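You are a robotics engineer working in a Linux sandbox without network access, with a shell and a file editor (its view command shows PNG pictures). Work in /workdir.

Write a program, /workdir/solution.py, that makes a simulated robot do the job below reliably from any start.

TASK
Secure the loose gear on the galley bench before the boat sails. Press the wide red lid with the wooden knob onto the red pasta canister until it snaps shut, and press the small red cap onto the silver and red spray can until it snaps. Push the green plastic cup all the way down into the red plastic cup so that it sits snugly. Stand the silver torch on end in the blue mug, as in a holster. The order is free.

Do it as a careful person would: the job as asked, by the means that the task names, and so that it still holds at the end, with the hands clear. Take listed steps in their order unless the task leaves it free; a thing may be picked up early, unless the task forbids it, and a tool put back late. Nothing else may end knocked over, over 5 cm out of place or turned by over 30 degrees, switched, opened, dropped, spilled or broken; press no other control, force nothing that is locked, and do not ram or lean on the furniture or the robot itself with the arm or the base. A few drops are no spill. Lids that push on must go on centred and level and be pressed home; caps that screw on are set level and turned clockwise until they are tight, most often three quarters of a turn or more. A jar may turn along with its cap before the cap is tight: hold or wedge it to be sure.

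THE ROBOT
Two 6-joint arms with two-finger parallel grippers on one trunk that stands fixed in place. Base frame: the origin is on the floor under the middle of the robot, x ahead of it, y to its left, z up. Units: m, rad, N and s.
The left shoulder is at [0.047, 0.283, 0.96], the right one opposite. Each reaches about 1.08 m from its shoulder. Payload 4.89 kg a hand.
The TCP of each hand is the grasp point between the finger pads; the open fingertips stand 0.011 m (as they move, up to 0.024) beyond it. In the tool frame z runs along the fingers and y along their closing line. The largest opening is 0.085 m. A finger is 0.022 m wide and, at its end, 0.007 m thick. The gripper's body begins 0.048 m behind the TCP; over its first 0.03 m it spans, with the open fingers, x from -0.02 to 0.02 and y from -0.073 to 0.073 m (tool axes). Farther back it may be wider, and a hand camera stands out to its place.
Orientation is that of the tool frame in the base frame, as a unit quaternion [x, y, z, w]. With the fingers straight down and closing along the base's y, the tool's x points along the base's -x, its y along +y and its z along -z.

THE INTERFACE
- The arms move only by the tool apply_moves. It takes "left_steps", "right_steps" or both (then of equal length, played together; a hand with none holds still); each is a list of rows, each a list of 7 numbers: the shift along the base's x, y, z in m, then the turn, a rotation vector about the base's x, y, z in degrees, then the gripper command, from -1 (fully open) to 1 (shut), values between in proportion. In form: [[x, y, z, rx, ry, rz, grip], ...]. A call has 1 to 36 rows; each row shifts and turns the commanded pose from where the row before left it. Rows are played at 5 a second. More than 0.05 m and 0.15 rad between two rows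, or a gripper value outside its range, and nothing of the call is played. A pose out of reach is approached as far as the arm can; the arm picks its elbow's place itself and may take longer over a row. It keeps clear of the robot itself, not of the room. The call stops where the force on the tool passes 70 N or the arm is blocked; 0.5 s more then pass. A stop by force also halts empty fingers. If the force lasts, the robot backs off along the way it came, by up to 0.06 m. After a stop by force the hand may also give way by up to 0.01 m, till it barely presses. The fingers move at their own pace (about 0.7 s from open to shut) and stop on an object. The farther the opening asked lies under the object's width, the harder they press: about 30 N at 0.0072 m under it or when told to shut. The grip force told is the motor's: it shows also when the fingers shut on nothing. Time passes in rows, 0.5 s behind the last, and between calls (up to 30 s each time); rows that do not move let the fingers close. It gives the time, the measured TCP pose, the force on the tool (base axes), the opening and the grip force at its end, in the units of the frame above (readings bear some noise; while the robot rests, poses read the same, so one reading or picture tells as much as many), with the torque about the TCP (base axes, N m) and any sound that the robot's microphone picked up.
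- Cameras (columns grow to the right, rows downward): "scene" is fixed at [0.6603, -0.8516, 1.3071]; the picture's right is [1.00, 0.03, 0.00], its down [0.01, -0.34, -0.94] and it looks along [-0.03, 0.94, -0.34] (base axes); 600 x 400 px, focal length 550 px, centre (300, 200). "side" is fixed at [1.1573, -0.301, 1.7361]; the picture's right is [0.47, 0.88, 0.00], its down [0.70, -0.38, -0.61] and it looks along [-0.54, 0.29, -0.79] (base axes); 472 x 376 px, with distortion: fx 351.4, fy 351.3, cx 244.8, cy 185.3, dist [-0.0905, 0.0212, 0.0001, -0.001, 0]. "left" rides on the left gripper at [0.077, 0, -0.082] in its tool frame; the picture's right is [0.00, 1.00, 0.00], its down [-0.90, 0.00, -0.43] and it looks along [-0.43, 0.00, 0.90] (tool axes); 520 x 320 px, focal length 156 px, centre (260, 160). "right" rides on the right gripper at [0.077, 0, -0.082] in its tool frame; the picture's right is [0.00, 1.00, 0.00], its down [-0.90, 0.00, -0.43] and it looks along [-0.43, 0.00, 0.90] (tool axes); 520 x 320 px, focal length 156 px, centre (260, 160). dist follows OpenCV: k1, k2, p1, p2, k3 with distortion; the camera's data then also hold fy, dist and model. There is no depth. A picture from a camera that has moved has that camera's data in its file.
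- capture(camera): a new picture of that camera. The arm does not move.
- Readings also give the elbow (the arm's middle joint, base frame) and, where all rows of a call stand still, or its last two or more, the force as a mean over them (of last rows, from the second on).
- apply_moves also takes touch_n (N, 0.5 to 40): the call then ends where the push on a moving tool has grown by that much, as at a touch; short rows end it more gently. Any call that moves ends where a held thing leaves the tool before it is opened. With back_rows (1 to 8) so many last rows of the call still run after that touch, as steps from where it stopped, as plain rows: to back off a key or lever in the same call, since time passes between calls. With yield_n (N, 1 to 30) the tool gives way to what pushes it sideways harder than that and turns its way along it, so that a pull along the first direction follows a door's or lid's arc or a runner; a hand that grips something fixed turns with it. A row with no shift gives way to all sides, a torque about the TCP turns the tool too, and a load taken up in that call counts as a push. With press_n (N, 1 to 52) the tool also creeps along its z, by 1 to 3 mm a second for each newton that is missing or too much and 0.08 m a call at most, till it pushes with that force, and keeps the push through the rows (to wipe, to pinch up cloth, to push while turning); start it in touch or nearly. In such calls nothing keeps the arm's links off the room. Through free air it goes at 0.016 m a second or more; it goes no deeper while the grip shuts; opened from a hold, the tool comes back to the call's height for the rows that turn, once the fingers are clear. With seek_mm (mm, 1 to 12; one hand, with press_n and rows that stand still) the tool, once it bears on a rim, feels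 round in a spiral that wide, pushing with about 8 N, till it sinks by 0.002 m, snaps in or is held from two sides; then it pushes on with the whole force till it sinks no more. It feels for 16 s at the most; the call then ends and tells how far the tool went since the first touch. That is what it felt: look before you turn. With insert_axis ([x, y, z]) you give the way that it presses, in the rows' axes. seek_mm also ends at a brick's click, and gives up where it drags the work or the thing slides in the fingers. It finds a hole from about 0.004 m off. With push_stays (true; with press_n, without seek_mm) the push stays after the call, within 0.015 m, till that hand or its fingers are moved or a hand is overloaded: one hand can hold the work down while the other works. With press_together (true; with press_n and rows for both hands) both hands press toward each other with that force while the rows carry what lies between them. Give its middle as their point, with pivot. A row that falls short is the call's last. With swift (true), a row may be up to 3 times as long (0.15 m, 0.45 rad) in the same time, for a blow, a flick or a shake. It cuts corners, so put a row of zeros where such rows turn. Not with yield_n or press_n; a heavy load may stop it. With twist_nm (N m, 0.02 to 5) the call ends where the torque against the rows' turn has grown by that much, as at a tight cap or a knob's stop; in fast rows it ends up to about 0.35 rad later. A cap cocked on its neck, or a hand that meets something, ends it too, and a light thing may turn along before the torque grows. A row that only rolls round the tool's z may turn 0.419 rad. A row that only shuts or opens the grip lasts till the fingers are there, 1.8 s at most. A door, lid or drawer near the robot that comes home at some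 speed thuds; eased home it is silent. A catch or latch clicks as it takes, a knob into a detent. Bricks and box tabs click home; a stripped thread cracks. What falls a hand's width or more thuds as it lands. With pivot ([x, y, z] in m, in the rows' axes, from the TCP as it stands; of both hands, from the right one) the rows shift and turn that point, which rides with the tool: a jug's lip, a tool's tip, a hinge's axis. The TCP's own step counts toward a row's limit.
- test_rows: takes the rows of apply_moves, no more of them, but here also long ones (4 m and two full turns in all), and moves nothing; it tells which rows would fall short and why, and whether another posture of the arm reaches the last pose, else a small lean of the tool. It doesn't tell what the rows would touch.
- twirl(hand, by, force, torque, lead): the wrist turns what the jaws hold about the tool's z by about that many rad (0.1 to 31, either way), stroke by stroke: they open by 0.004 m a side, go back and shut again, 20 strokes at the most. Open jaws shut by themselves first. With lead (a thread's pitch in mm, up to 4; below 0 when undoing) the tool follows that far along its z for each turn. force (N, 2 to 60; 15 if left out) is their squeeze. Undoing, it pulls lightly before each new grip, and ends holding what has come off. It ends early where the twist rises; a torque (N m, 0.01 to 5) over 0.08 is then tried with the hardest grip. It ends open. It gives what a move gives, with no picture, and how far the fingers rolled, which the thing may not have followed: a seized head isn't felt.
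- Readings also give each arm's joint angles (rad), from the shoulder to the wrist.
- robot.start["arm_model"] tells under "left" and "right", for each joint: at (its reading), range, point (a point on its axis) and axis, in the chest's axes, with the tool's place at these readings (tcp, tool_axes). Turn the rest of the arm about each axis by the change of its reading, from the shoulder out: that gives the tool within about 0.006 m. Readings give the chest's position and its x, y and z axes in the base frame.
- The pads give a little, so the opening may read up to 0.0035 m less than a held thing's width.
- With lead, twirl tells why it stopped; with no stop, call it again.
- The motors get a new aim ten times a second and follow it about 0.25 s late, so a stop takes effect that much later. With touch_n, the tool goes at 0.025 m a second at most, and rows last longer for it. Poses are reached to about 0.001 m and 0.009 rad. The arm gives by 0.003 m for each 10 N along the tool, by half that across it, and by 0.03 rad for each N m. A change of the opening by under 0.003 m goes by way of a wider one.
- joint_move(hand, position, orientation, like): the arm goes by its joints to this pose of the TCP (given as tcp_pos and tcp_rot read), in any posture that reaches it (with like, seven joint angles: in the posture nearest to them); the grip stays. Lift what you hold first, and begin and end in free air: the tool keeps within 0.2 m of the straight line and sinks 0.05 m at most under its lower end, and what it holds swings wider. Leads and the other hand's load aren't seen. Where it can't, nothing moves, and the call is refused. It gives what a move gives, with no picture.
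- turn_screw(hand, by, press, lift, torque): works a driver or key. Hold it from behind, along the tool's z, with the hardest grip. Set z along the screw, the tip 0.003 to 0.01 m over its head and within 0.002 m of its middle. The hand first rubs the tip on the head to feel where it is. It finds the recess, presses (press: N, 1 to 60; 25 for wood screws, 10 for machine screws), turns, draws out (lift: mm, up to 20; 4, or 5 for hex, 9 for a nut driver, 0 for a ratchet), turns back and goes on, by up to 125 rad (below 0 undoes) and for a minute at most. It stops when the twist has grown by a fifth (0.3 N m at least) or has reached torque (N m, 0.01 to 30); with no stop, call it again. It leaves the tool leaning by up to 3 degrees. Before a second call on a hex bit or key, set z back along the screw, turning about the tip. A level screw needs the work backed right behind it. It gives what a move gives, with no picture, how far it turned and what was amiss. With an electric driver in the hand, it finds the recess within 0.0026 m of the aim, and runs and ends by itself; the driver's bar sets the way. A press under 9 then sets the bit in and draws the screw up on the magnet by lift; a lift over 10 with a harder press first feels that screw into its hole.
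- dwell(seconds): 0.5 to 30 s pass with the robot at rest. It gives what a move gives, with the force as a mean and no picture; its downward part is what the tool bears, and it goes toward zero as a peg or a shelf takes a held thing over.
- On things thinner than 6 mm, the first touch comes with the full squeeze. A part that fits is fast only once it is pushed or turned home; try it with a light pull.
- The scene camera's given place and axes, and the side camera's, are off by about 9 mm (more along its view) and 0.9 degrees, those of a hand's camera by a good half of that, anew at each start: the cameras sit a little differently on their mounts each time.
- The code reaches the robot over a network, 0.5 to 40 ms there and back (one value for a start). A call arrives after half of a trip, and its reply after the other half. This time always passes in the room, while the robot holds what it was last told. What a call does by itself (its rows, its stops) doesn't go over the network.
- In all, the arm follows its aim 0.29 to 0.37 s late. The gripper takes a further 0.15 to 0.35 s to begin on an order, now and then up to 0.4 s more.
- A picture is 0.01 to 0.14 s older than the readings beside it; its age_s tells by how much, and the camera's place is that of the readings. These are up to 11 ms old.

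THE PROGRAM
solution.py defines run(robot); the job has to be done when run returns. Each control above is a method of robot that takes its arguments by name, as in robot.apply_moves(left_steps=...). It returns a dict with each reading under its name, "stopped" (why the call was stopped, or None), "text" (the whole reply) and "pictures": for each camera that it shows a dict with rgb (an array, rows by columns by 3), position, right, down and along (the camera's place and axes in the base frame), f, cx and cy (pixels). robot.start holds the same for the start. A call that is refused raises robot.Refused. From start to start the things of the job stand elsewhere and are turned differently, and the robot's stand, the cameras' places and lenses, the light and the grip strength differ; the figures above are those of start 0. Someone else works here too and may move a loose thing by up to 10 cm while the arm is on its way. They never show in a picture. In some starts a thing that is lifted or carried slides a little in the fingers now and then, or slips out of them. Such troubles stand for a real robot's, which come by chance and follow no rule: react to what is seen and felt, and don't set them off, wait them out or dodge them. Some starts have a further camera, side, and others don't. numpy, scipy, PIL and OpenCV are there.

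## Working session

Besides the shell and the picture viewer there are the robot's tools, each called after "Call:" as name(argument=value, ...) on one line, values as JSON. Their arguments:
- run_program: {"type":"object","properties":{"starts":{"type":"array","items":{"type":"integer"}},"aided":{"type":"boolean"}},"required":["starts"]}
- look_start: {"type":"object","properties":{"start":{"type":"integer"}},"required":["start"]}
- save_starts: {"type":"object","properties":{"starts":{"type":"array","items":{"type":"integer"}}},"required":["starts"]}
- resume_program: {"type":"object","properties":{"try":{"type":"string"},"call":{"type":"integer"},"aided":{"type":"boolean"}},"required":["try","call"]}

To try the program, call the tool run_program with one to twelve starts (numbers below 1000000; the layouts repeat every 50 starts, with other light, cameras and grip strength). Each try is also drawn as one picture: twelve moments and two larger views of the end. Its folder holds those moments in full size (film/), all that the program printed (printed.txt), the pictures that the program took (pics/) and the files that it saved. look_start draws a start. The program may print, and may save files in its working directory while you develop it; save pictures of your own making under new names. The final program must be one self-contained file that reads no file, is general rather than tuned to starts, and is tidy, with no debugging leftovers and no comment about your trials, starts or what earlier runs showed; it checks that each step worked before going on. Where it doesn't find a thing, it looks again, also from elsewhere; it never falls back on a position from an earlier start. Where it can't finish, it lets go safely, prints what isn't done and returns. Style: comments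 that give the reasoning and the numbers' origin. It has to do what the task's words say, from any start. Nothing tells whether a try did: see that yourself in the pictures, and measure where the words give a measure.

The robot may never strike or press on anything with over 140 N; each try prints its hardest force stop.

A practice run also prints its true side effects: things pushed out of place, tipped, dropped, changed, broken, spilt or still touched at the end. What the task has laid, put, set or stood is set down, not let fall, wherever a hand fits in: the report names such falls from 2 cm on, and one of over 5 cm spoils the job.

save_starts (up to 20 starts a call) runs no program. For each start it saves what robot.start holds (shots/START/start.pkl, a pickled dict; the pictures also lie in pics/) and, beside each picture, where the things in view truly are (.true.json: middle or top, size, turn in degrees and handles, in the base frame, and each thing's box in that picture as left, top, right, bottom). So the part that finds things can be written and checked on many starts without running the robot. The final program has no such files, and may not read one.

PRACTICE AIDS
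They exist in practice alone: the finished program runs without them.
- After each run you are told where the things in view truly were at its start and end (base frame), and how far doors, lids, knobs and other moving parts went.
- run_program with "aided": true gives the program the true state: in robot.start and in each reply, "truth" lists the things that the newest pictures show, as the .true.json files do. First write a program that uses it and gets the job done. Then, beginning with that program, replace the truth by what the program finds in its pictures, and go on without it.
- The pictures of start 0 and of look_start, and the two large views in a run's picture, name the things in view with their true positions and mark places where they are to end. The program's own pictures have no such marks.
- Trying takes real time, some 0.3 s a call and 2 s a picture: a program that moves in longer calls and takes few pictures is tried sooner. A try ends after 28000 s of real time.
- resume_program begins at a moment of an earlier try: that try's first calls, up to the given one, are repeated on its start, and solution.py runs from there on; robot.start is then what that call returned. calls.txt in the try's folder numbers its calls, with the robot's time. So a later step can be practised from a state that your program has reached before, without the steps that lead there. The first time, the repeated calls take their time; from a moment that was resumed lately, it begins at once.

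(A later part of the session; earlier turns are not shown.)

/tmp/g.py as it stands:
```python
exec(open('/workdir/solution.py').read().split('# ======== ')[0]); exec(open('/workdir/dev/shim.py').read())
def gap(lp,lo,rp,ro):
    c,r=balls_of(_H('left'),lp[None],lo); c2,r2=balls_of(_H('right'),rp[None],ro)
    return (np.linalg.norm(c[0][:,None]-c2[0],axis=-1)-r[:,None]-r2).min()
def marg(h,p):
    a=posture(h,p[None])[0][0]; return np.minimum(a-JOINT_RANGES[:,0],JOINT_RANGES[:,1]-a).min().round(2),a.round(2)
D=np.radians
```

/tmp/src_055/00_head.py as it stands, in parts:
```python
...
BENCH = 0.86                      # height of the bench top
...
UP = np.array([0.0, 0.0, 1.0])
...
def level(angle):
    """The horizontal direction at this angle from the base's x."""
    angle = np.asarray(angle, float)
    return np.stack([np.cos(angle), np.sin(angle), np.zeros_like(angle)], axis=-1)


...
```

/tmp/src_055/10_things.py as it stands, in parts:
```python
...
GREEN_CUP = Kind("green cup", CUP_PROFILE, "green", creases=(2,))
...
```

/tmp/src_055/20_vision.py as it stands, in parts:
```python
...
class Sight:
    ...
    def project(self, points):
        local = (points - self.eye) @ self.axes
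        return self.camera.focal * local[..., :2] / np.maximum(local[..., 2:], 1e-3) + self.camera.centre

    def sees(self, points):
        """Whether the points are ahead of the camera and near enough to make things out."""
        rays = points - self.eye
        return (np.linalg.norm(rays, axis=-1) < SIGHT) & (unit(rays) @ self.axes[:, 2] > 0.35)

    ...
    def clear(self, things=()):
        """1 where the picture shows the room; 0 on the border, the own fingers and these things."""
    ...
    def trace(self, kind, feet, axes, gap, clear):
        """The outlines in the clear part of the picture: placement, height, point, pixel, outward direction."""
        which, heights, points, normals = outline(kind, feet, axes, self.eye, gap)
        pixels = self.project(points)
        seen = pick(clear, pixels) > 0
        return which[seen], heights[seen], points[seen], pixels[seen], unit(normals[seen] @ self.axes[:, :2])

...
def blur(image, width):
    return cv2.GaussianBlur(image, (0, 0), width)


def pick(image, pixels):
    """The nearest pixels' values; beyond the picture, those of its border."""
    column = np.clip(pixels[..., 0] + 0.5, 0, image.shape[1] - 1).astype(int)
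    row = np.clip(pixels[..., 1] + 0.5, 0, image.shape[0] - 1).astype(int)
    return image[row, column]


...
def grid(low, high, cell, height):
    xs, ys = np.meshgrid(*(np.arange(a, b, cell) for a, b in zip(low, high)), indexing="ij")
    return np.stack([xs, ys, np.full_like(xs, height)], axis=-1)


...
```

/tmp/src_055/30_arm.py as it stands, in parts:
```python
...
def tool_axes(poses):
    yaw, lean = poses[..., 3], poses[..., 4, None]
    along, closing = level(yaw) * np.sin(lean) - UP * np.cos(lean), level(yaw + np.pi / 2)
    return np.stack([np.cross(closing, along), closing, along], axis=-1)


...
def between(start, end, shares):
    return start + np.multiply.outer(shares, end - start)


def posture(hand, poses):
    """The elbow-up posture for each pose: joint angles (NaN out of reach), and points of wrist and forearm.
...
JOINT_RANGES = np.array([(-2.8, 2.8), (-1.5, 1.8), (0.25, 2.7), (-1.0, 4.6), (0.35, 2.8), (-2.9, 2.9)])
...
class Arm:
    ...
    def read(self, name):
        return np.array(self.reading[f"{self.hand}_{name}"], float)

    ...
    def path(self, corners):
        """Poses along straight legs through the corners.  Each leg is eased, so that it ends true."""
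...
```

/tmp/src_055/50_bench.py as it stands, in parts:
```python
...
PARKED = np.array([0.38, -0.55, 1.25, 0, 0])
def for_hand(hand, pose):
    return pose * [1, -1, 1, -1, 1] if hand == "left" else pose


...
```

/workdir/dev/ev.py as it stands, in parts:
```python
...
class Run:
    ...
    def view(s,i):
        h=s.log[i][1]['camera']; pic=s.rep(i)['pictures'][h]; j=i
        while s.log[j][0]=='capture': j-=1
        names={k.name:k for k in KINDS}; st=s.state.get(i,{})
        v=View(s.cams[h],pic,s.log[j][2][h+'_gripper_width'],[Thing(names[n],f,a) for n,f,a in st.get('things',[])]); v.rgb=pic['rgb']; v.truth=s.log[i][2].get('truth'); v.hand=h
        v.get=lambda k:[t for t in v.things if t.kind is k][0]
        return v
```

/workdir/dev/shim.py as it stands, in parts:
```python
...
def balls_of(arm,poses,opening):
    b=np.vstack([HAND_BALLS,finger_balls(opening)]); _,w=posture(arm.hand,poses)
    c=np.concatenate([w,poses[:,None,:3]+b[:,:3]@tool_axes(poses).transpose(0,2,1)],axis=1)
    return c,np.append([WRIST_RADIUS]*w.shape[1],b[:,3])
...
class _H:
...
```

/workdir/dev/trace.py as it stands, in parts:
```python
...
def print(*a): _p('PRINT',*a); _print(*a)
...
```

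```bash
cd /workdir; sed -n 1,150p src/20_vision.py; grep -n "^class Clutter" -A62 src/20_vision.py; cat dev/ev.py
```

```text
# ---------------------------------------------------------------- pictures

SIGHT = 0.55          # farther off, a hand camera has under 0.3 pixels to the mm


def finger_reach(opening):
    """How far the fingertips stand beyond the TCP: 0.011 m wide open, 0.024 m shut."""
    return 0.024 - 0.013 * (opening / FULL_OPENING) ** 2.5


def picture_pose(picture):
    return np.array(picture["position"], float), np.array([picture[k] for k in ("right", "down", "along")], float).T


class Camera:
    """A hand camera: its lens, its told place on the tool, and how far it truly sits from there."""

    def __init__(self, picture, tcp, tool):
        eye, axes = picture_pose(picture)
        self.place, self.axes = tool.T @ (eye - tcp), tool.T @ axes
        self.focal, self.shape = picture["f"], picture["rgb"].shape[:2]
        self.centre = np.array([picture["cx"], picture["cy"]]) - 0.5   # pixels count from their middles
        self.error = np.zeros(6)       # shift and rotation vector, in the camera's axes


class Sight:
    """What a hand camera would have before it at a pose of the tool, with these things about."""

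    def __init__(self, camera, tcp, tool, opening, things):
        self.camera, self.tcp, self.tool, self.opening, self.things = camera, tcp, tool, opening, things

    @property
    def eye(self):
        return self.tcp + self.tool @ (self.camera.place + self.camera.axes @ self.camera.error[:3])

    @property
    def axes(self):
        return self.tool @ self.camera.axes @ turn(self.camera.error[3:])

    def project(self, points):
        local = (points - self.eye) @ self.axes
        return self.camera.focal * local[..., :2] / np.maximum(local[..., 2:], 1e-3) + self.camera.centre

    def sees(self, points):
        """Whether the points are ahead of the camera and near enough to make things out."""
        rays = points - self.eye
        return (np.linalg.norm(rays, axis=-1) < SIGHT) & (unit(rays) @ self.axes[:, 2] > 0.35)

    def others(self, kind):
        return [thing for thing in self.things if thing.kind is not kind]

    def clear(self, things=()):
        """1 where the picture shows the room; 0 on the border, the own fingers and these things."""
        half, tip = self.opening / 2, finger_reach(self.opening)
        # Each part is the hull of rectangles (half width in x, y from, y to, z) in the tool frame.
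        pad = [(0.012, half, half + 0.008, tip), (0.014, half, half + 0.016, tip - 0.038)]
        links = [(0.019, half - 0.004, half + 0.022, tip - 0.038), (0.02, 0.006, 0.075, -0.085)]
        palm = [(0.021, 0.0, 0.03, -0.051), (0.038, 0.0, 0.038, -0.075)]
        hulls = [self.tcp + [(x, side * y, z) for w, *ys, z in part for x in (-w, w) for y in ys] @ self.tool.T
                 for part, side in product((pad, links, palm), (1, -1))]
        eye, ahead = self.eye, self.axes[:, 2]
        hulls += [outline(t.kind, t.foot[None], t.axis[None], eye, 0.01)[2] for t in things]
        clear = np.zeros(self.camera.shape, np.uint8)
        clear[1:-1, 1:-1] = 1
        for points in hulls:
            points = points[(points - eye) @ ahead > 0.01]
            if len(points):
                cv2.fillConvexPoly(clear, cv2.convexHull(self.project(points).astype(np.int32)), 0)
        return cv2.erode(clear, np.ones((5, 5), np.uint8))

    def trace(self, kind, feet, axes, gap, clear):
        """The outlines in the clear part of the picture: placement, height, point, pixel, outward direction."""
        which, heights, points, normals = outline(kind, feet, axes, self.eye, gap)
        pixels = self.project(points)
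        seen = pick(clear, pixels) > 0
        return which[seen], heights[seen], points[seen], pixels[seen], unit(normals[seen] @ self.axes[:, :2])

    def shows(self, thing):
        """The part of a thing's outline that nothing hides: points, pixels, outward directions."""
        _, _, points, pixels, out = self.trace(thing.kind, thing.foot[None], thing.axis[None], 0.003, self.clear())
        rays = points[:, None] + np.linspace(0.02, 0.9, 30)[:, None] * (self.eye - points)[:, None]
        free = self.sees(points)
        for other in self.others(thing.kind):
            free &= other.distance(rays).min(axis=1, initial=1.0) > 0.002
        return points[free], pixels[free], out[free]


class View(Sight):
    """A picture of a hand camera, with what the searches need of it."""

    def __init__(self, camera, picture, opening, things):
        eye, axes = picture_pose(picture)
        tool = axes @ camera.axes.T
        super().__init__(camera, eye - tool @ camera.place, tool, opening, things)

        # The bench is the bright, nearly grey part of any picture: it sets white.
        rgb = picture["rgb"].astype(np.float32)
        grey = rgb[(rgb.min(axis=2) > 0.7 * rgb.max(axis=2)) & (rgb.max(axis=2) > 90)]
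        red, green, blue = cv2.split(rgb / (np.median(grey, axis=0) if len(grey) > 500 else 200.0))
        self.tones = cv2.merge([(red + green + blue) / 3, red - green, blue - green])
        value = np.maximum(np.maximum(red, green), blue) + 0.05
        dx, dy = (cv2.Sobel(blur(self.tones, 0.6), -1, *order, scale=1 / 8) for order in ((1, 0), (0, 1)))
        steep = dot(dx, dx) + dot(dy, dy)
        # The way that edges run, as a doubled angle, so that crossing edges cancel in a blur.
        self.grain = cv2.merge([dot(dx, dx) - dot(dy, dy), 2 * dot(dx, dy)]) / (steep + 0.03 ** 2)[..., None]
        busy, greyish = ramp(np.sqrt(steep), 0.015, 0.045), ramp(np.abs(red - blue) / value, 0.4, 0.2)
        self.colours = {
            # Varnished wood is as far from grey as the red things, but has more green than blue.
            "red": ramp((red - green) / value, 0.15, 0.4) * ramp((blue - green) / value, -0.22, -0.1),
            "green": ramp((green - np.maximum(red, blue)) / value, 0.05, 0.2),
            "blue": ramp((blue - red) / value, 0.1, 0.3),
            # Bare metal is grey like the bench, but full of highlights.
            "silver": greyish * busy,
        }
        plain = (busy < 0.5) & (np.abs(self.tones[..., 1:]).max(axis=2) < 0.15) & (self.tones[..., 0] > 0.45)
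        self.bare = cv2.erode(plain.astype(np.uint8), np.ones((5, 5), np.uint8))


def blur(image, width):
    return cv2.GaussianBlur(image, (0, 0), width)


def pick(image, pixels):
    """The nearest pixels' values; beyond the picture, those of its border."""
    column = np.clip(pixels[..., 0] + 0.5, 0, image.shape[1] - 1).astype(int)
    row = np.clip(pixels[..., 1] + 0.5, 0, image.shape[0] - 1).astype(int)
    return image[row, column]


# ---------------------------------------------------------------- fitting outlines to edges

# How a thing may differ from its given pose: rows of (shift, rotation vector).
ON_BENCH = np.diag([0.05, 0.05, 0, 0, 0, 0.5])
LOOSE = np.diag([0.01, 0.01, 0.01, 0.15, 0.15, 0])
ON_MOUNT = np.array([0.005] * 3 + [0.008] * 3)          # a camera: about 5 mm and half a degree


def edges(view, thing, reach):
    """Looks for the thing's edge within reach pixels of each outline point that nothing hides.

    Gives the points, their outward pixel directions, how far out the edge lies and how sure it is.
    """
    points, pixels, out = view.shows(thing)
    if not len(points):
        return points, out, np.zeros(0), np.zeros(0)
    step = 0.25
    offsets = np.arange(-reach - 2, reach + 2 + step, step)
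    across = (pixels[:, None] + offsets[:, None] * out[:, None]).astype(np.float32)
    tones = cv2.remap(view.tones, across, None, cv2.INTER_CUBIC, borderMode=cv2.BORDER_REPLICATE)
    # Shadows and gloss shift a coloured thing's brightness edge, but not its colour edge.
333:class Clutter:
334-    """Where things other than the job's may stand on the bench, and how high.
335-
336-    The bench is free where the pictures show it bare, or agree on a flat pattern like the
337-    cloth's.  What is dark or hidden counts as clutter too, so it is shunned, not forbidden.
338-    """
339-
340-    CELL, LOW, HIGH = 0.004, (0.1, -0.9), (1.3, 0.9)
341-
342-    def __init__(self, views, things):
343-        floor = grid(self.LOW, self.HIGH, self.CELL, BENCH)
344-        seen, bare, patterns = [], [], []
345-        for view in views:
346-            pixels = view.project(floor)
347-            brightness = pick(view.tones[..., 0], pixels)
348-            seen.append(pick(view.clear(things), pixels) * view.sees(floor))
349-            bare.append(seen[-1] * pick(view.bare, pixels))
350-            patterns.append(seen[-1] * (blur(brightness, 1.0) - blur(brightness, 3.0)))
351-        votes, everyone = 0, sum(patterns)
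352-        for plain, own in zip(bare, patterns):
353-            rest = everyone - own
354-            agreement = blur(own * rest, 3.0) / np.sqrt(blur(own * own, 3.0) * blur(rest * rest, 3.0) + 1e-8)
355-            votes = votes + (plain | (agreement > 0.75))
356-        taken = votes <= 0.4 * sum(seen)
357-        for thing in things:                   # these are known better, and will move
358-            taken &= thing.distance(floor + 0.01 * UP, with_handle=True) > 0.03
359-        # The dish rack is the tallest clutter within reach; the bottles stand along the back.
360-        ahead = floor[..., 0]
361-        self.heights = ndimage.median_filter(taken, 7) * np.where(ahead < 1.04, 0.12, 0.26)
362-        # Near the robot there is only the low rail of the bench's edge, and then its own stand.
363-        self.heights[ahead < 0.6] = 0.01
364-        self.heights[ahead < 0.25] = 0.26
365-        self.heights = ndimage.maximum_filter(self.heights, 7)
366-
367-    def top(self, points):
368-        return BENCH + pick(self.heights.T, (points[..., :2] - self.LOW) / self.CELL)
369-
370-
import sys,glob,pickle,time,copy,warnings,numpy as np
exec(''.join(open(f).read() for f in sorted(glob.glob('/workdir/src/*.py'))))
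np.set_printoptions(precision=2,suppress=True,linewidth=200)
sys.path.insert(0,'/workdir/dev'); import vis0
K=dict(green=GREEN_CUP,canister=CANISTER,lid=LID,mug=MUG,red=RED_CUP,cap=CAP,can=CAN,torch=TORCH)
def truth_things(T): return {k:laid(TORCH,p,p[2]+np.pi) if k=='torch' else Thing(K[k],np.append(p[:2],BENCH),UP) for k,p in T.items()}
def load(d):
    V0,T=vis0.load(d); L=pickle.load(open(d+'/log.pkl','rb')); M={}; things=[]
    def mk(e):
        h=e['cam'];r=e['read']
        if h not in M: M[h]=Camera(e['pic'],np.array(r[h+'_tcp_pos']),Rotation.from_quat(r[h+'_tcp_rot']).as_matrix())
        v=View(M[h],e['pic'],r[h+'_gripper_width'],things); v.tag=e['tag']; v.hand=h; v.rgb=e['pic']['rgb']; return v
    return [mk(e) for e in L],truth_things(T),M
def draw(v,things,sc=2,mask=False):
    im=v.rgb[:,:,::-1].copy()
    if mask: im[v.clear()==0,0]=150
    im=cv2.resize(im,None,fx=sc,fy=sc,interpolation=cv2.INTER_CUBIC)
    for t in things:
        P,uv,out=v.shows(t)
        for u in uv[::2]: cv2.circle(im,tuple(np.round((u+.5)*sc-.5).astype(int)),1,(0,255,0),-1)
    return im
class Run:
    def __init__(s,d):
        d=sorted(glob.glob('/workdir/runs/'+d+'*'))[-1]; s.log=pickle.load(open(d+'/log.pkl','rb')); s.state={}
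        if isinstance(s.log,tuple): s.log,s.state=s.log
        r=s.rep(0); s.cams={h:Camera(r['pictures'][h],np.array(r[h+'_tcp_pos']),Rotation.from_quat(r[h+'_tcp_rot']).as_matrix()) for h in HANDS}
        if s.state:
            for st in s.state.values(): s.cams[st['hand']].error=st['err'].copy()
    def rep(s,i):
        r=dict(s.log[i][2])
        if r.get('pictures'): r['pictures']={c:{**p,'rgb':cv2.imdecode(p['rgb'],1)} for c,p in r['pictures'].items()}
        return r
    def view(s,i):
        h=s.log[i][1]['camera']; pic=s.rep(i)['pictures'][h]; j=i
        while s.log[j][0]=='capture': j-=1
        names={k.name:k for k in KINDS}; st=s.state.get(i,{})
        v=View(s.cams[h],pic,s.log[j][2][h+'_gripper_width'],[Thing(names[n],f,a) for n,f,a in st.get('things',[])]); v.rgb=pic['rgb']; v.truth=s.log[i][2].get('truth'); v.hand=h
        v.get=lambda k:[t for t in v.things if t.kind is k][0]
        return v
```

```bash
cd /workdir; ./build.sh; cat > /tmp/cl1.py <<'E'
exec(open('/workdir/dev/ev.py').read())
import re,os
def cupcalls(d):
    T=open(glob.glob('/workdir/runs/'+d)[0]+'/trace.txt').read().split('\n')
    i=[k for k,l in enumerate(T) if 'TAKE green cup' in l][0]
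    conf=[];load=None
    for l in T[i+1:]:
        if 'TAKE' in l: conf=[]
        if 'confirm green' in l: conf.append(int(l.split()[0]))
        if ' load green' in l: load=int(l.split()[0]); break
    return conf,load
RUNS=[os.path.basename(d) for p in ('032','033','041','042','053','054','055') for d in sorted(glob.glob('/workdir/runs/%s_*'%p))]
def data(d):
    R=Run(d); caps=[i for i,e in enumerate(R.log) if e[0]=='capture']; conf,load=cupcalls(d)
    sv=[R.view(i) for i in caps[:10]]; cv=[R.view(i) for i in conf]; lv=R.view(load)
    first=R.view(caps[10]).things
    for v in sv: v.things=first
    cl=[t['centre'] for e in R.log for t in e[2].get('truth') or [] if t['name']=='dish cloth']
    return R,sv,cv,lv,cv[0].get(GREEN_CUP),np.array(cl[0]),np.linalg.norm(np.array(cl[-1])-cl[0])>.02
if __name__=='__main__':
  rows=[]
  for d in ['033_start200','033_start207','033_start212','054_start237','055_start242','053_start228','054_start241','032_start205']:
    R,sv,cv,lv,cup,c,moved=data(d)
    F=grid(cup.foot[:2]-.22,cup.foot[:2]+.22,.003,BENCH); ims=[]
    def top(v): 
        px=v.project(F); return pick(v.rgb,px),pick(v.colours['blue'],px),pick(v.clear(v.things),px)*v.sees(F)
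    A=[top(v) for v in sv]; S=sum(a[2] for a in A)
    m=sum(a[1]*a[2] for a in A)/np.maximum(S,1); ims.append(np.dstack([m*255,m*255,m*255+(S==0)*90]))
    for v in cv+[lv]:
        rgb,b,s=top(v); ims.append(rgb*(.3+.7*s[...,None]))
    ims.append(np.dstack([b*s*255]*3))
    rows.append(np.hstack(ims)); print(d,cup.foot,c,moved,len(cv))
  cv2.imwrite('/workdir/v/c.png',np.vstack([np.hstack(rows[i:i+2]) for i in range(0,8,2)]).clip(0,255).astype(np.uint8)[:,:,::-1])
E
python3 /tmp/cl1.py; grep -n "^def grid" -A6 src/20_vision.py
```

```text
1507 solution.py
033_start200 [0.9048 0.2781 0.86  ] [0.94  0.231 0.862] True 3
033_start207 [0.9062 0.1687 0.86  ] [0.84  0.181 0.862] True 3
033_start212 [0.9046 0.2859 0.86  ] [0.94  0.232 0.862] True 3
054_start237 [0.7882 0.23   0.86  ] [0.84  0.181 0.862] True 3
055_start242 [0.8432 0.256  0.86  ] [0.89  0.231 0.862] True 3
053_start228 [0.8364 0.1692 0.86  ] [0.89  0.231 0.862] False 3
054_start241 [0.813  0.1359 0.86  ] [0.89  0.231 0.862] False 3
032_start205 [ 0.7688 -0.1853  0.86  ] [0.89  0.181 0.862] False 3
224:def grid(low, high, cell, height):
225-    xs, ys = np.meshgrid(*(np.arange(a, b, cell) for a, b in zip(low, high)), indexing="ij")
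226-    return np.stack([xs, ys, np.full_like(xs, height)], axis=-1)
227-
228-
229-def peaks(places, scores, count, apart):
230-    """The indices of the best scores whose places lie that far apart."""
```

View /workdir/v/c.png

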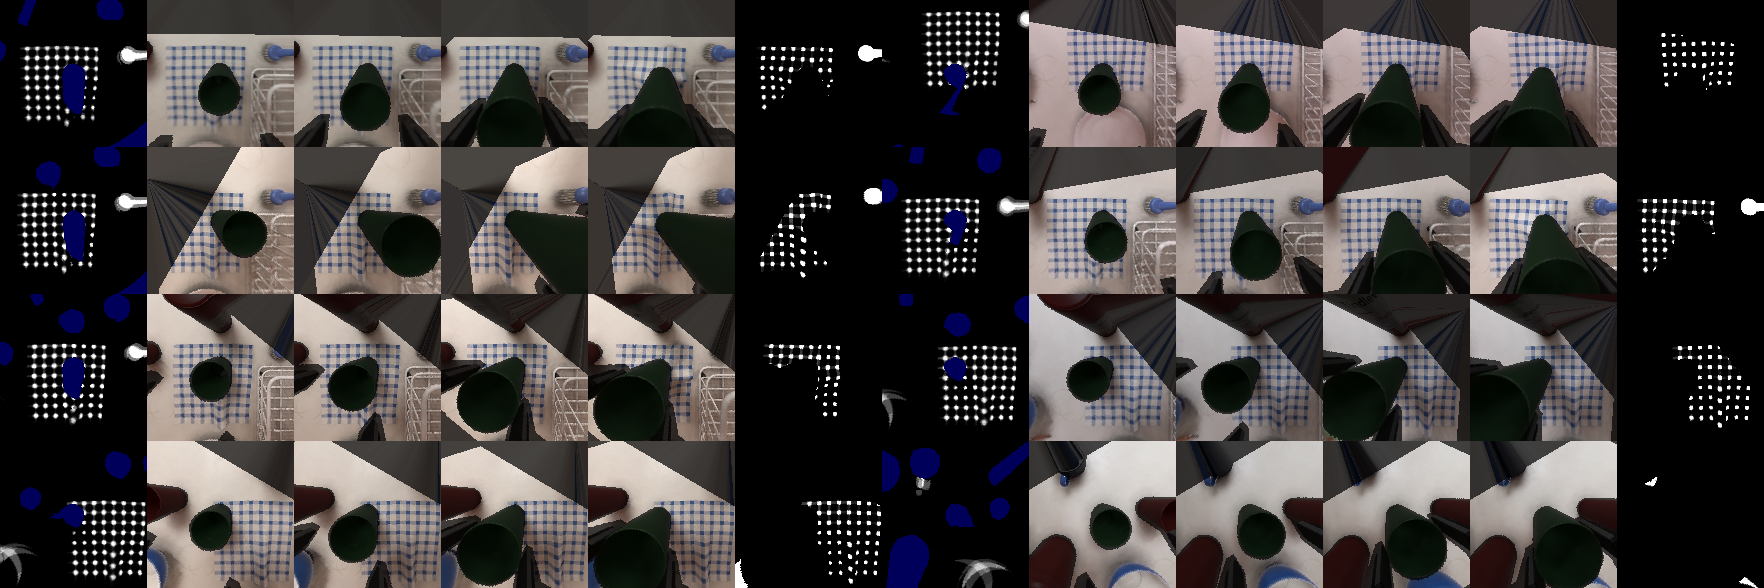

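```bash
cd /workdir; cat > /tmp/cl2.py <<'E'
exec(open('/tmp/cl1.py').read().split("if __name__")[0])
def checks(views,floor):
    seen=np.array([pick(v.clear(v.things),v.project(floor))*v.sees(floor) for v in views],np.float32)
    blue=np.array([pick(v.colours['blue'],v.project(floor)) for v in views])
    m=(seen*blue).sum(0)/np.maximum(seen.sum(0),1)
    return ndimage.white_tophat(m,7),seen.any(0)
def place(views,near):
    F=grid(near[:2]-.28,near[:2]+.28,.003,BENCH); c,s=checks(views,F)
    lab,n=ndimage.label(blur(c,4)>.05)
    if not n: return None,0
    best=lab==np.argmax(np.bincount(lab.ravel())[1:])+1
    pts=F[best][:,:2].astype(np.float32); M=cv2.moments(cv2.convexHull(pts))
    return np.array([M['m10'],M['m01']])/M['m00'],M['m00']
for d in RUNS:
    try: R,sv,cv,lv,cup,c,moved=data(d)
    except Exception as e: print(d,'skip',repr(e)[:50]); continue
    lv.things=lv.things
    F=grid(cup.foot[:2]-.09,cup.foot[:2]+.09,.003,BENCH); out=[]
    b,sb=checks([lv],F)
    for before in (cv,cv[-1:]):
        a,sa=checks(before,F); m=sa&sb; x,y=blur(a,.7)[m],blur(b,.7)[m]
        out.append('%5.2f (%4.0f %4.0f)'%(x@y/np.sqrt((x@x)*(y@y)+1e-6),x@x,y@y))
    p,area=place(sv,cup.foot)
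    print(d[-3:],'SNAG' if moved else '    ',*out,'centre err',p is not None and ((p-c[:2])*1000).round(),'area %.3f'%area,'off %.0f'%(np.abs(cup.foot-c)[:2].max()*1000))
E
python3 /tmp/cl2.py | sort -k2,2 | cut -c1-120
```

```text
205       0.00 (   0    0)  0.00 (   0    0) centre err [  57. -297.] area 0.010 off 366
220       0.00 (   0    0)  0.00 (   0    0) centre err [ -8. -44.] area 0.036 off 253
239       0.84 (   2    4)  0.66 (   0    3) centre err [-6.  7.] area 0.060 off 152
217       0.98 ( 210  201)  0.98 ( 193  199) centre err [-7.  7.] area 0.061 off 44
235       0.98 ( 181  180)  0.95 ( 176  180) centre err [-11.  10.] area 0.058 off 63
202       0.99 ( 138  136)  0.99 ( 130  136) centre err [-14.  14.] area 0.057 off 65
203       0.99 ( 212  201)  0.99 ( 196  201) centre err [-6.  7.] area 0.062 off 66
204       0.99 ( 243  230)  0.99 ( 212  224) centre err [-6.  8.] area 0.061 off 16
206       0.99 ( 117  117)  0.99 ( 119  117) centre err [-6.  6.] area 0.060 off 86
208       0.99 ( 131  133)  0.99 ( 120  133) centre err [-14.  11.] area 0.058 off 81
209       0.99 ( 102  103)  0.99 (  91  101) centre err [-7.  8.] area 0.060 off 100
210       0.99 (  25   23)  0.99 (  25   23) centre err [-3. 11.] area 0.058 off 99
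211       0.99 ( 147  142)  0.99 ( 141  142) centre err [-7.  8.] area 0.062 off 64
214       0.99 (  51   49)  0.99 (  46   46) centre err [-6.  9.] area 0.062 off 106
215       0.99 ( 149  150)  0.99 ( 142  150) centre err [-12.  14.] area 0.058 off 68
216       0.99 ( 143  140)  0.99 ( 131  140) centre err [-13.  11.] area 0.058 off 66
218       0.99 ( 244  242)  0.99 ( 224  242) centre err [-7.  5.] area 0.060 off 31
219       0.99 (  16   17)  0.99 (  17   17) centre err [-2. 13.] area 0.058 off 114
221       0.99 ( 127  128)  0.99 ( 124  128) centre err [-9.  7.] area 0.060 off 128
223       0.99 (  86   84)  0.99 (  71   82) centre err [-8.  9.] area 0.062 off 139
225       0.99 ( 108  101)  0.99 (  96   95) centre err [-6.  7.] area 0.061 off 101
226       0.99 (  75   70)  0.99 (  70   69) centre err [-7.  7.] area 0.060 off 119
227       0.99 ( 149  148)  0.99 ( 140  147) centre err [-8. 10.] area 0.061 off 89
228       0.99 ( 192  171)  0.98 ( 193  169) centre err [-6.  7.] area 0.061 off 62
229       0.99 ( 168  158)  0.99 ( 152  158) centre err [-7.  7.] area 0.061 off 62
230       0.99 ( 163  149)  0.99 ( 154  149) centre err [-7.  9.] area 0.061 off 76
231       0.99 (  19   17)  0.99 (  15   15) centre err [-4. 10.] area 0.061 off 124
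232       0.99 ( 138  139)  0.99 ( 133  139) centre err [-7.  8.] area 0.062 off 94
233       0.99 (  48   46)  0.99 (  41   46) centre err [-7.  2.] area 0.059 off 159
234       0.99 ( 119  112)  0.99 ( 111  112) centre err [-8.  9.] area 0.059 off 102
238       0.99 ( 106   96)  0.99 (  97   95) centre err [-6.  9.] area 0.060 off 82
241       0.99 ( 115  111)  0.99 ( 111  111) centre err [-6.  8.] area 0.060 off 95
243       0.99 (  79   75)  0.99 (  70   75) centre err [-6.  9.] area 0.059 off 114
245       0.99 ( 126  118)  0.99 ( 116  118) centre err [-12.  11.] area 0.057 off 86
246       0.99 (  80   78)  0.99 (  77   78) centre err [-2. 11.] area 0.060 off 109
247       0.99 ( 128  126)  0.99 ( 126  126) centre err [-6.  7.] area 0.061 off 133
248       0.99 ( 147  143)  0.99 ( 135  143) centre err [-6.  6.] area 0.061 off 83
201       1.00 ( 123  120)  0.99 ( 113  120) centre err [-7.  7.] area 0.062 off 111
213       1.00 ( 206  205)  0.99 ( 196  200) centre err [-6.  8.] area 0.060 off 52
236       1.00 (  68   65)  1.00 (  63   65) centre err [-6.  7.] area 0.061 off 147
240       1.00 (  74   74)  0.99 (  72   74) centre err [-6.  6.] area 0.060 off 125
200 SNAG  0.63 ( 212  197)  0.60 ( 206  196) centre err [-7.  7.] area 0.060 off 47
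207 SNAG  0.79 ( 203  191)  0.81 ( 195  191) centre err [-10.   6.] area 0.059 off 66
212 SNAG  0.57 ( 233  213)  0.55 ( 212  213) centre err [-7.  6.] area 0.061 off 54
222 SNAG  0.60 ( 242  212)  0.57 ( 216  211) centre err [-9.  7.] area 0.060 off 29
224 SNAG  0.63 ( 227  206)  0.63 ( 205  203) centre err [-12.   7.] area 0.059 off 25
237 SNAG  0.72 ( 249  212)  0.72 ( 241  212) centre err [-8.  6.] area 0.060 off 52
242 SNAG  0.75 ( 264  240)  0.75 ( 283  239) centre err [-5.  7.] area 0.061 off 47
244 SNAG  0.54 ( 232  226)  0.53 ( 214  225) centre err [-7.  7.] area 0.060 off 27
249 SNAG  0.42 ( 200  197)  0.41 ( 183  197) centre err [-7.  7.] area 0.061 off 17
```

```bash
cd /workdir; cat > /tmp/g3.py <<'E'
exec(open('/tmp/g.py').read())
def back(p,d): q=p.copy(); q[:3]-=d*tool_axes(p)[:,2]; return q
def way(p):
    pre=back(p,.06); c=pre.copy(); c[:3]-=.15*level(p[3]); return [c,pre,p]
def chk(h,C,op=.085):
    P=np.vstack([between(a,b,np.linspace(0,1,15)) for a,b in zip(C,C[1:])]); a=posture(h,P)[0]
    m=np.nan_to_num(np.minimum(a-JOINT_RANGES[:,0],JOINT_RANGES[:,1]-a),nan=-1).min()
    c,r=balls_of(_H(h),P,op); low=np.where(c[...,0]+r>.42,c[...,2]-r,9).min()
    return '%.2f/%.3f'%(m,low),P
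PL,PR=for_hand('left',PARKED),PARKED
if __name__=='__main__':
  for H in ((.55,0,1.24),(.55,.05,1.24),(.58,.08,1.24),(.55,.08,1.26),(.55,.05,1.28)):
    H=np.array(H); side=np.array([*(H+.012*level(D(45))),D(45),D(90)]); s,P=chk('right',[PR,*way(side)]); o=[]
    for l in (-15,0,15,30,45):
        rim=np.array([*(H+.057*UP),D(-45),D(l)]); s2,P2=chk('left',[PL,*way(rim)])
        o.append('%d: %s g%.3f'%(l,s2,min(min(gap(rim,.073,p,.085) for p in P),min(gap(p,.085,side,.063) for p in P2))))
    print(H,'R',s,'L',*o)
  for Q in ((.55,0,1.26),(.52,-.05,1.27),(.55,-.05,1.28),(.55,-.1,1.29)):
    Q=np.array([*Q,D(45),0]); foot=Q[:3]-.035*level(D(45))+.012*UP
    for lean,off in ((70,0),(75,0),(75,.015),(80,.01)):
        lp=lambda al,dn,o=0:np.array([*(foot+al*level(D(45))-dn*UP-o*level(D(-45))),D(-45),D(lean)])
        s,P=chk('left',way(lp(0,.08))); s2,P2=chk('left',[lp(0,.08),lp(0,.13),lp(.06,.07,off),lp(.3,.07,off)],0)
        print(Q[:3],lean,off,'R',chk('right',[side,Q,PR])[0],'in',s,'g%.3f'%min(gap(p,.085,Q,.063) for p in P),'pull',s2,'g%.3f'%min(gap(p,0,Q,.063) for p in P2))
E
python3 /tmp/g3.py
```

```text
[0.55 0.   1.24] R 0.15/1.078 L -15: -1.00/1.268 g0.016 0: -1.00/1.276 g0.016 15: 0.53/1.275 g0.016 30: 0.95/1.280 g0.016 45: 0.77/1.276 g0.016
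[0.55 0.05 1.24] R 0.20/1.078 L -15: -1.00/1.268 g0.016 0: -0.00/1.276 g0.016 15: 0.64/1.275 g0.016 30: 0.89/1.280 g0.016 45: 0.65/1.276 g0.016
[0.58 0.08 1.24] R 0.28/1.078 L -15: -1.00/1.260 g0.016 0: -0.13/1.269 g0.016 15: 0.61/1.268 g0.016 30: 0.85/1.266 g0.016 45: 0.59/1.270 g0.016
[0.55 0.08 1.26] R 0.28/1.098 L -15: -1.00/1.274 g0.016 0: -0.15/1.283 g0.016 15: 0.60/1.283 g0.016 30: 0.85/1.289 g0.016 45: 0.58/1.285 g0.016
[0.55 0.05 1.28] R 0.28/1.118 L -15: -1.00/1.279 g0.016 0: -1.00/1.290 g0.016 15: 0.43/1.290 g0.016 30: 0.87/1.298 g0.016 45: 0.65/1.294 g0.016
[0.55 0.   1.26] 70 0 R 0.51/1.118 in 0.23/1.120 g0.015 pull 0.39/1.070 g0.004
[0.55 0.   1.26] 75 0 R 0.51/1.118 in 0.16/1.097 g0.020 pull 0.35/1.047 g0.009
[0.55 0.   1.26] 75 0.015 R 0.51/1.118 in 0.16/1.097 g0.020 pull 0.32/1.047 g0.018
[0.55 0.   1.26] 80 0.01 R 0.51/1.118 in 0.10/1.074 g0.025 pull 0.30/1.024 g0.019
[ 0.52 -0.05  1.27] 70 0 R 0.69/1.118 in 0.29/1.129 g0.015 pull 0.47/1.079 g0.004
[ 0.52 -0.05  1.27] 75 0 R 0.69/1.118 in 0.22/1.106 g0.020 pull 0.44/1.056 g0.009
[ 0.52 -0.05  1.27] 75 0.015 R 0.69/1.118 in 0.22/1.106 g0.020 pull 0.41/1.056 g0.018
[ 0.52 -0.05  1.27] 80 0.01 R 0.69/1.118 in 0.16/1.084 g0.025 pull 0.39/1.034 g0.019
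[ 0.55 -0.05  1.28] 70 0 R 0.56/1.118 in 0.34/1.139 g0.015 pull 0.47/1.089 g0.004
[ 0.55 -0.05  1.28] 75 0 R 0.56/1.118 in 0.27/1.116 g0.020 pull 0.44/1.066 g0.009
[ 0.55 -0.05  1.28] 75 0.015 R 0.56/1.118 in 0.27/1.116 g0.020 pull 0.42/1.066 g0.018
[ 0.55 -0.05  1.28] 80 0.01 R 0.56/1.118 in 0.22/1.094 g0.025 pull 0.40/1.044 g0.019
[ 0.55 -0.1   1.29] 70 0 R 0.63/1.118 in 0.43/1.149 g0.015 pull 0.56/1.099 g0.004
[ 0.55 -0.1   1.29] 75 0 R 0.63/1.118 in 0.38/1.126 g0.020 pull 0.53/1.076 g0.009
[ 0.55 -0.1   1.29] 75 0.015 R 0.63/1.118 in 0.38/1.126 g0.020 pull 0.51/1.076 g0.018
[ 0.55 -0.1   1.29] 80 0.01 R 0.63/1.118 in 0.33/1.104 g0.025 pull 0.49/1.054 g0.019
```

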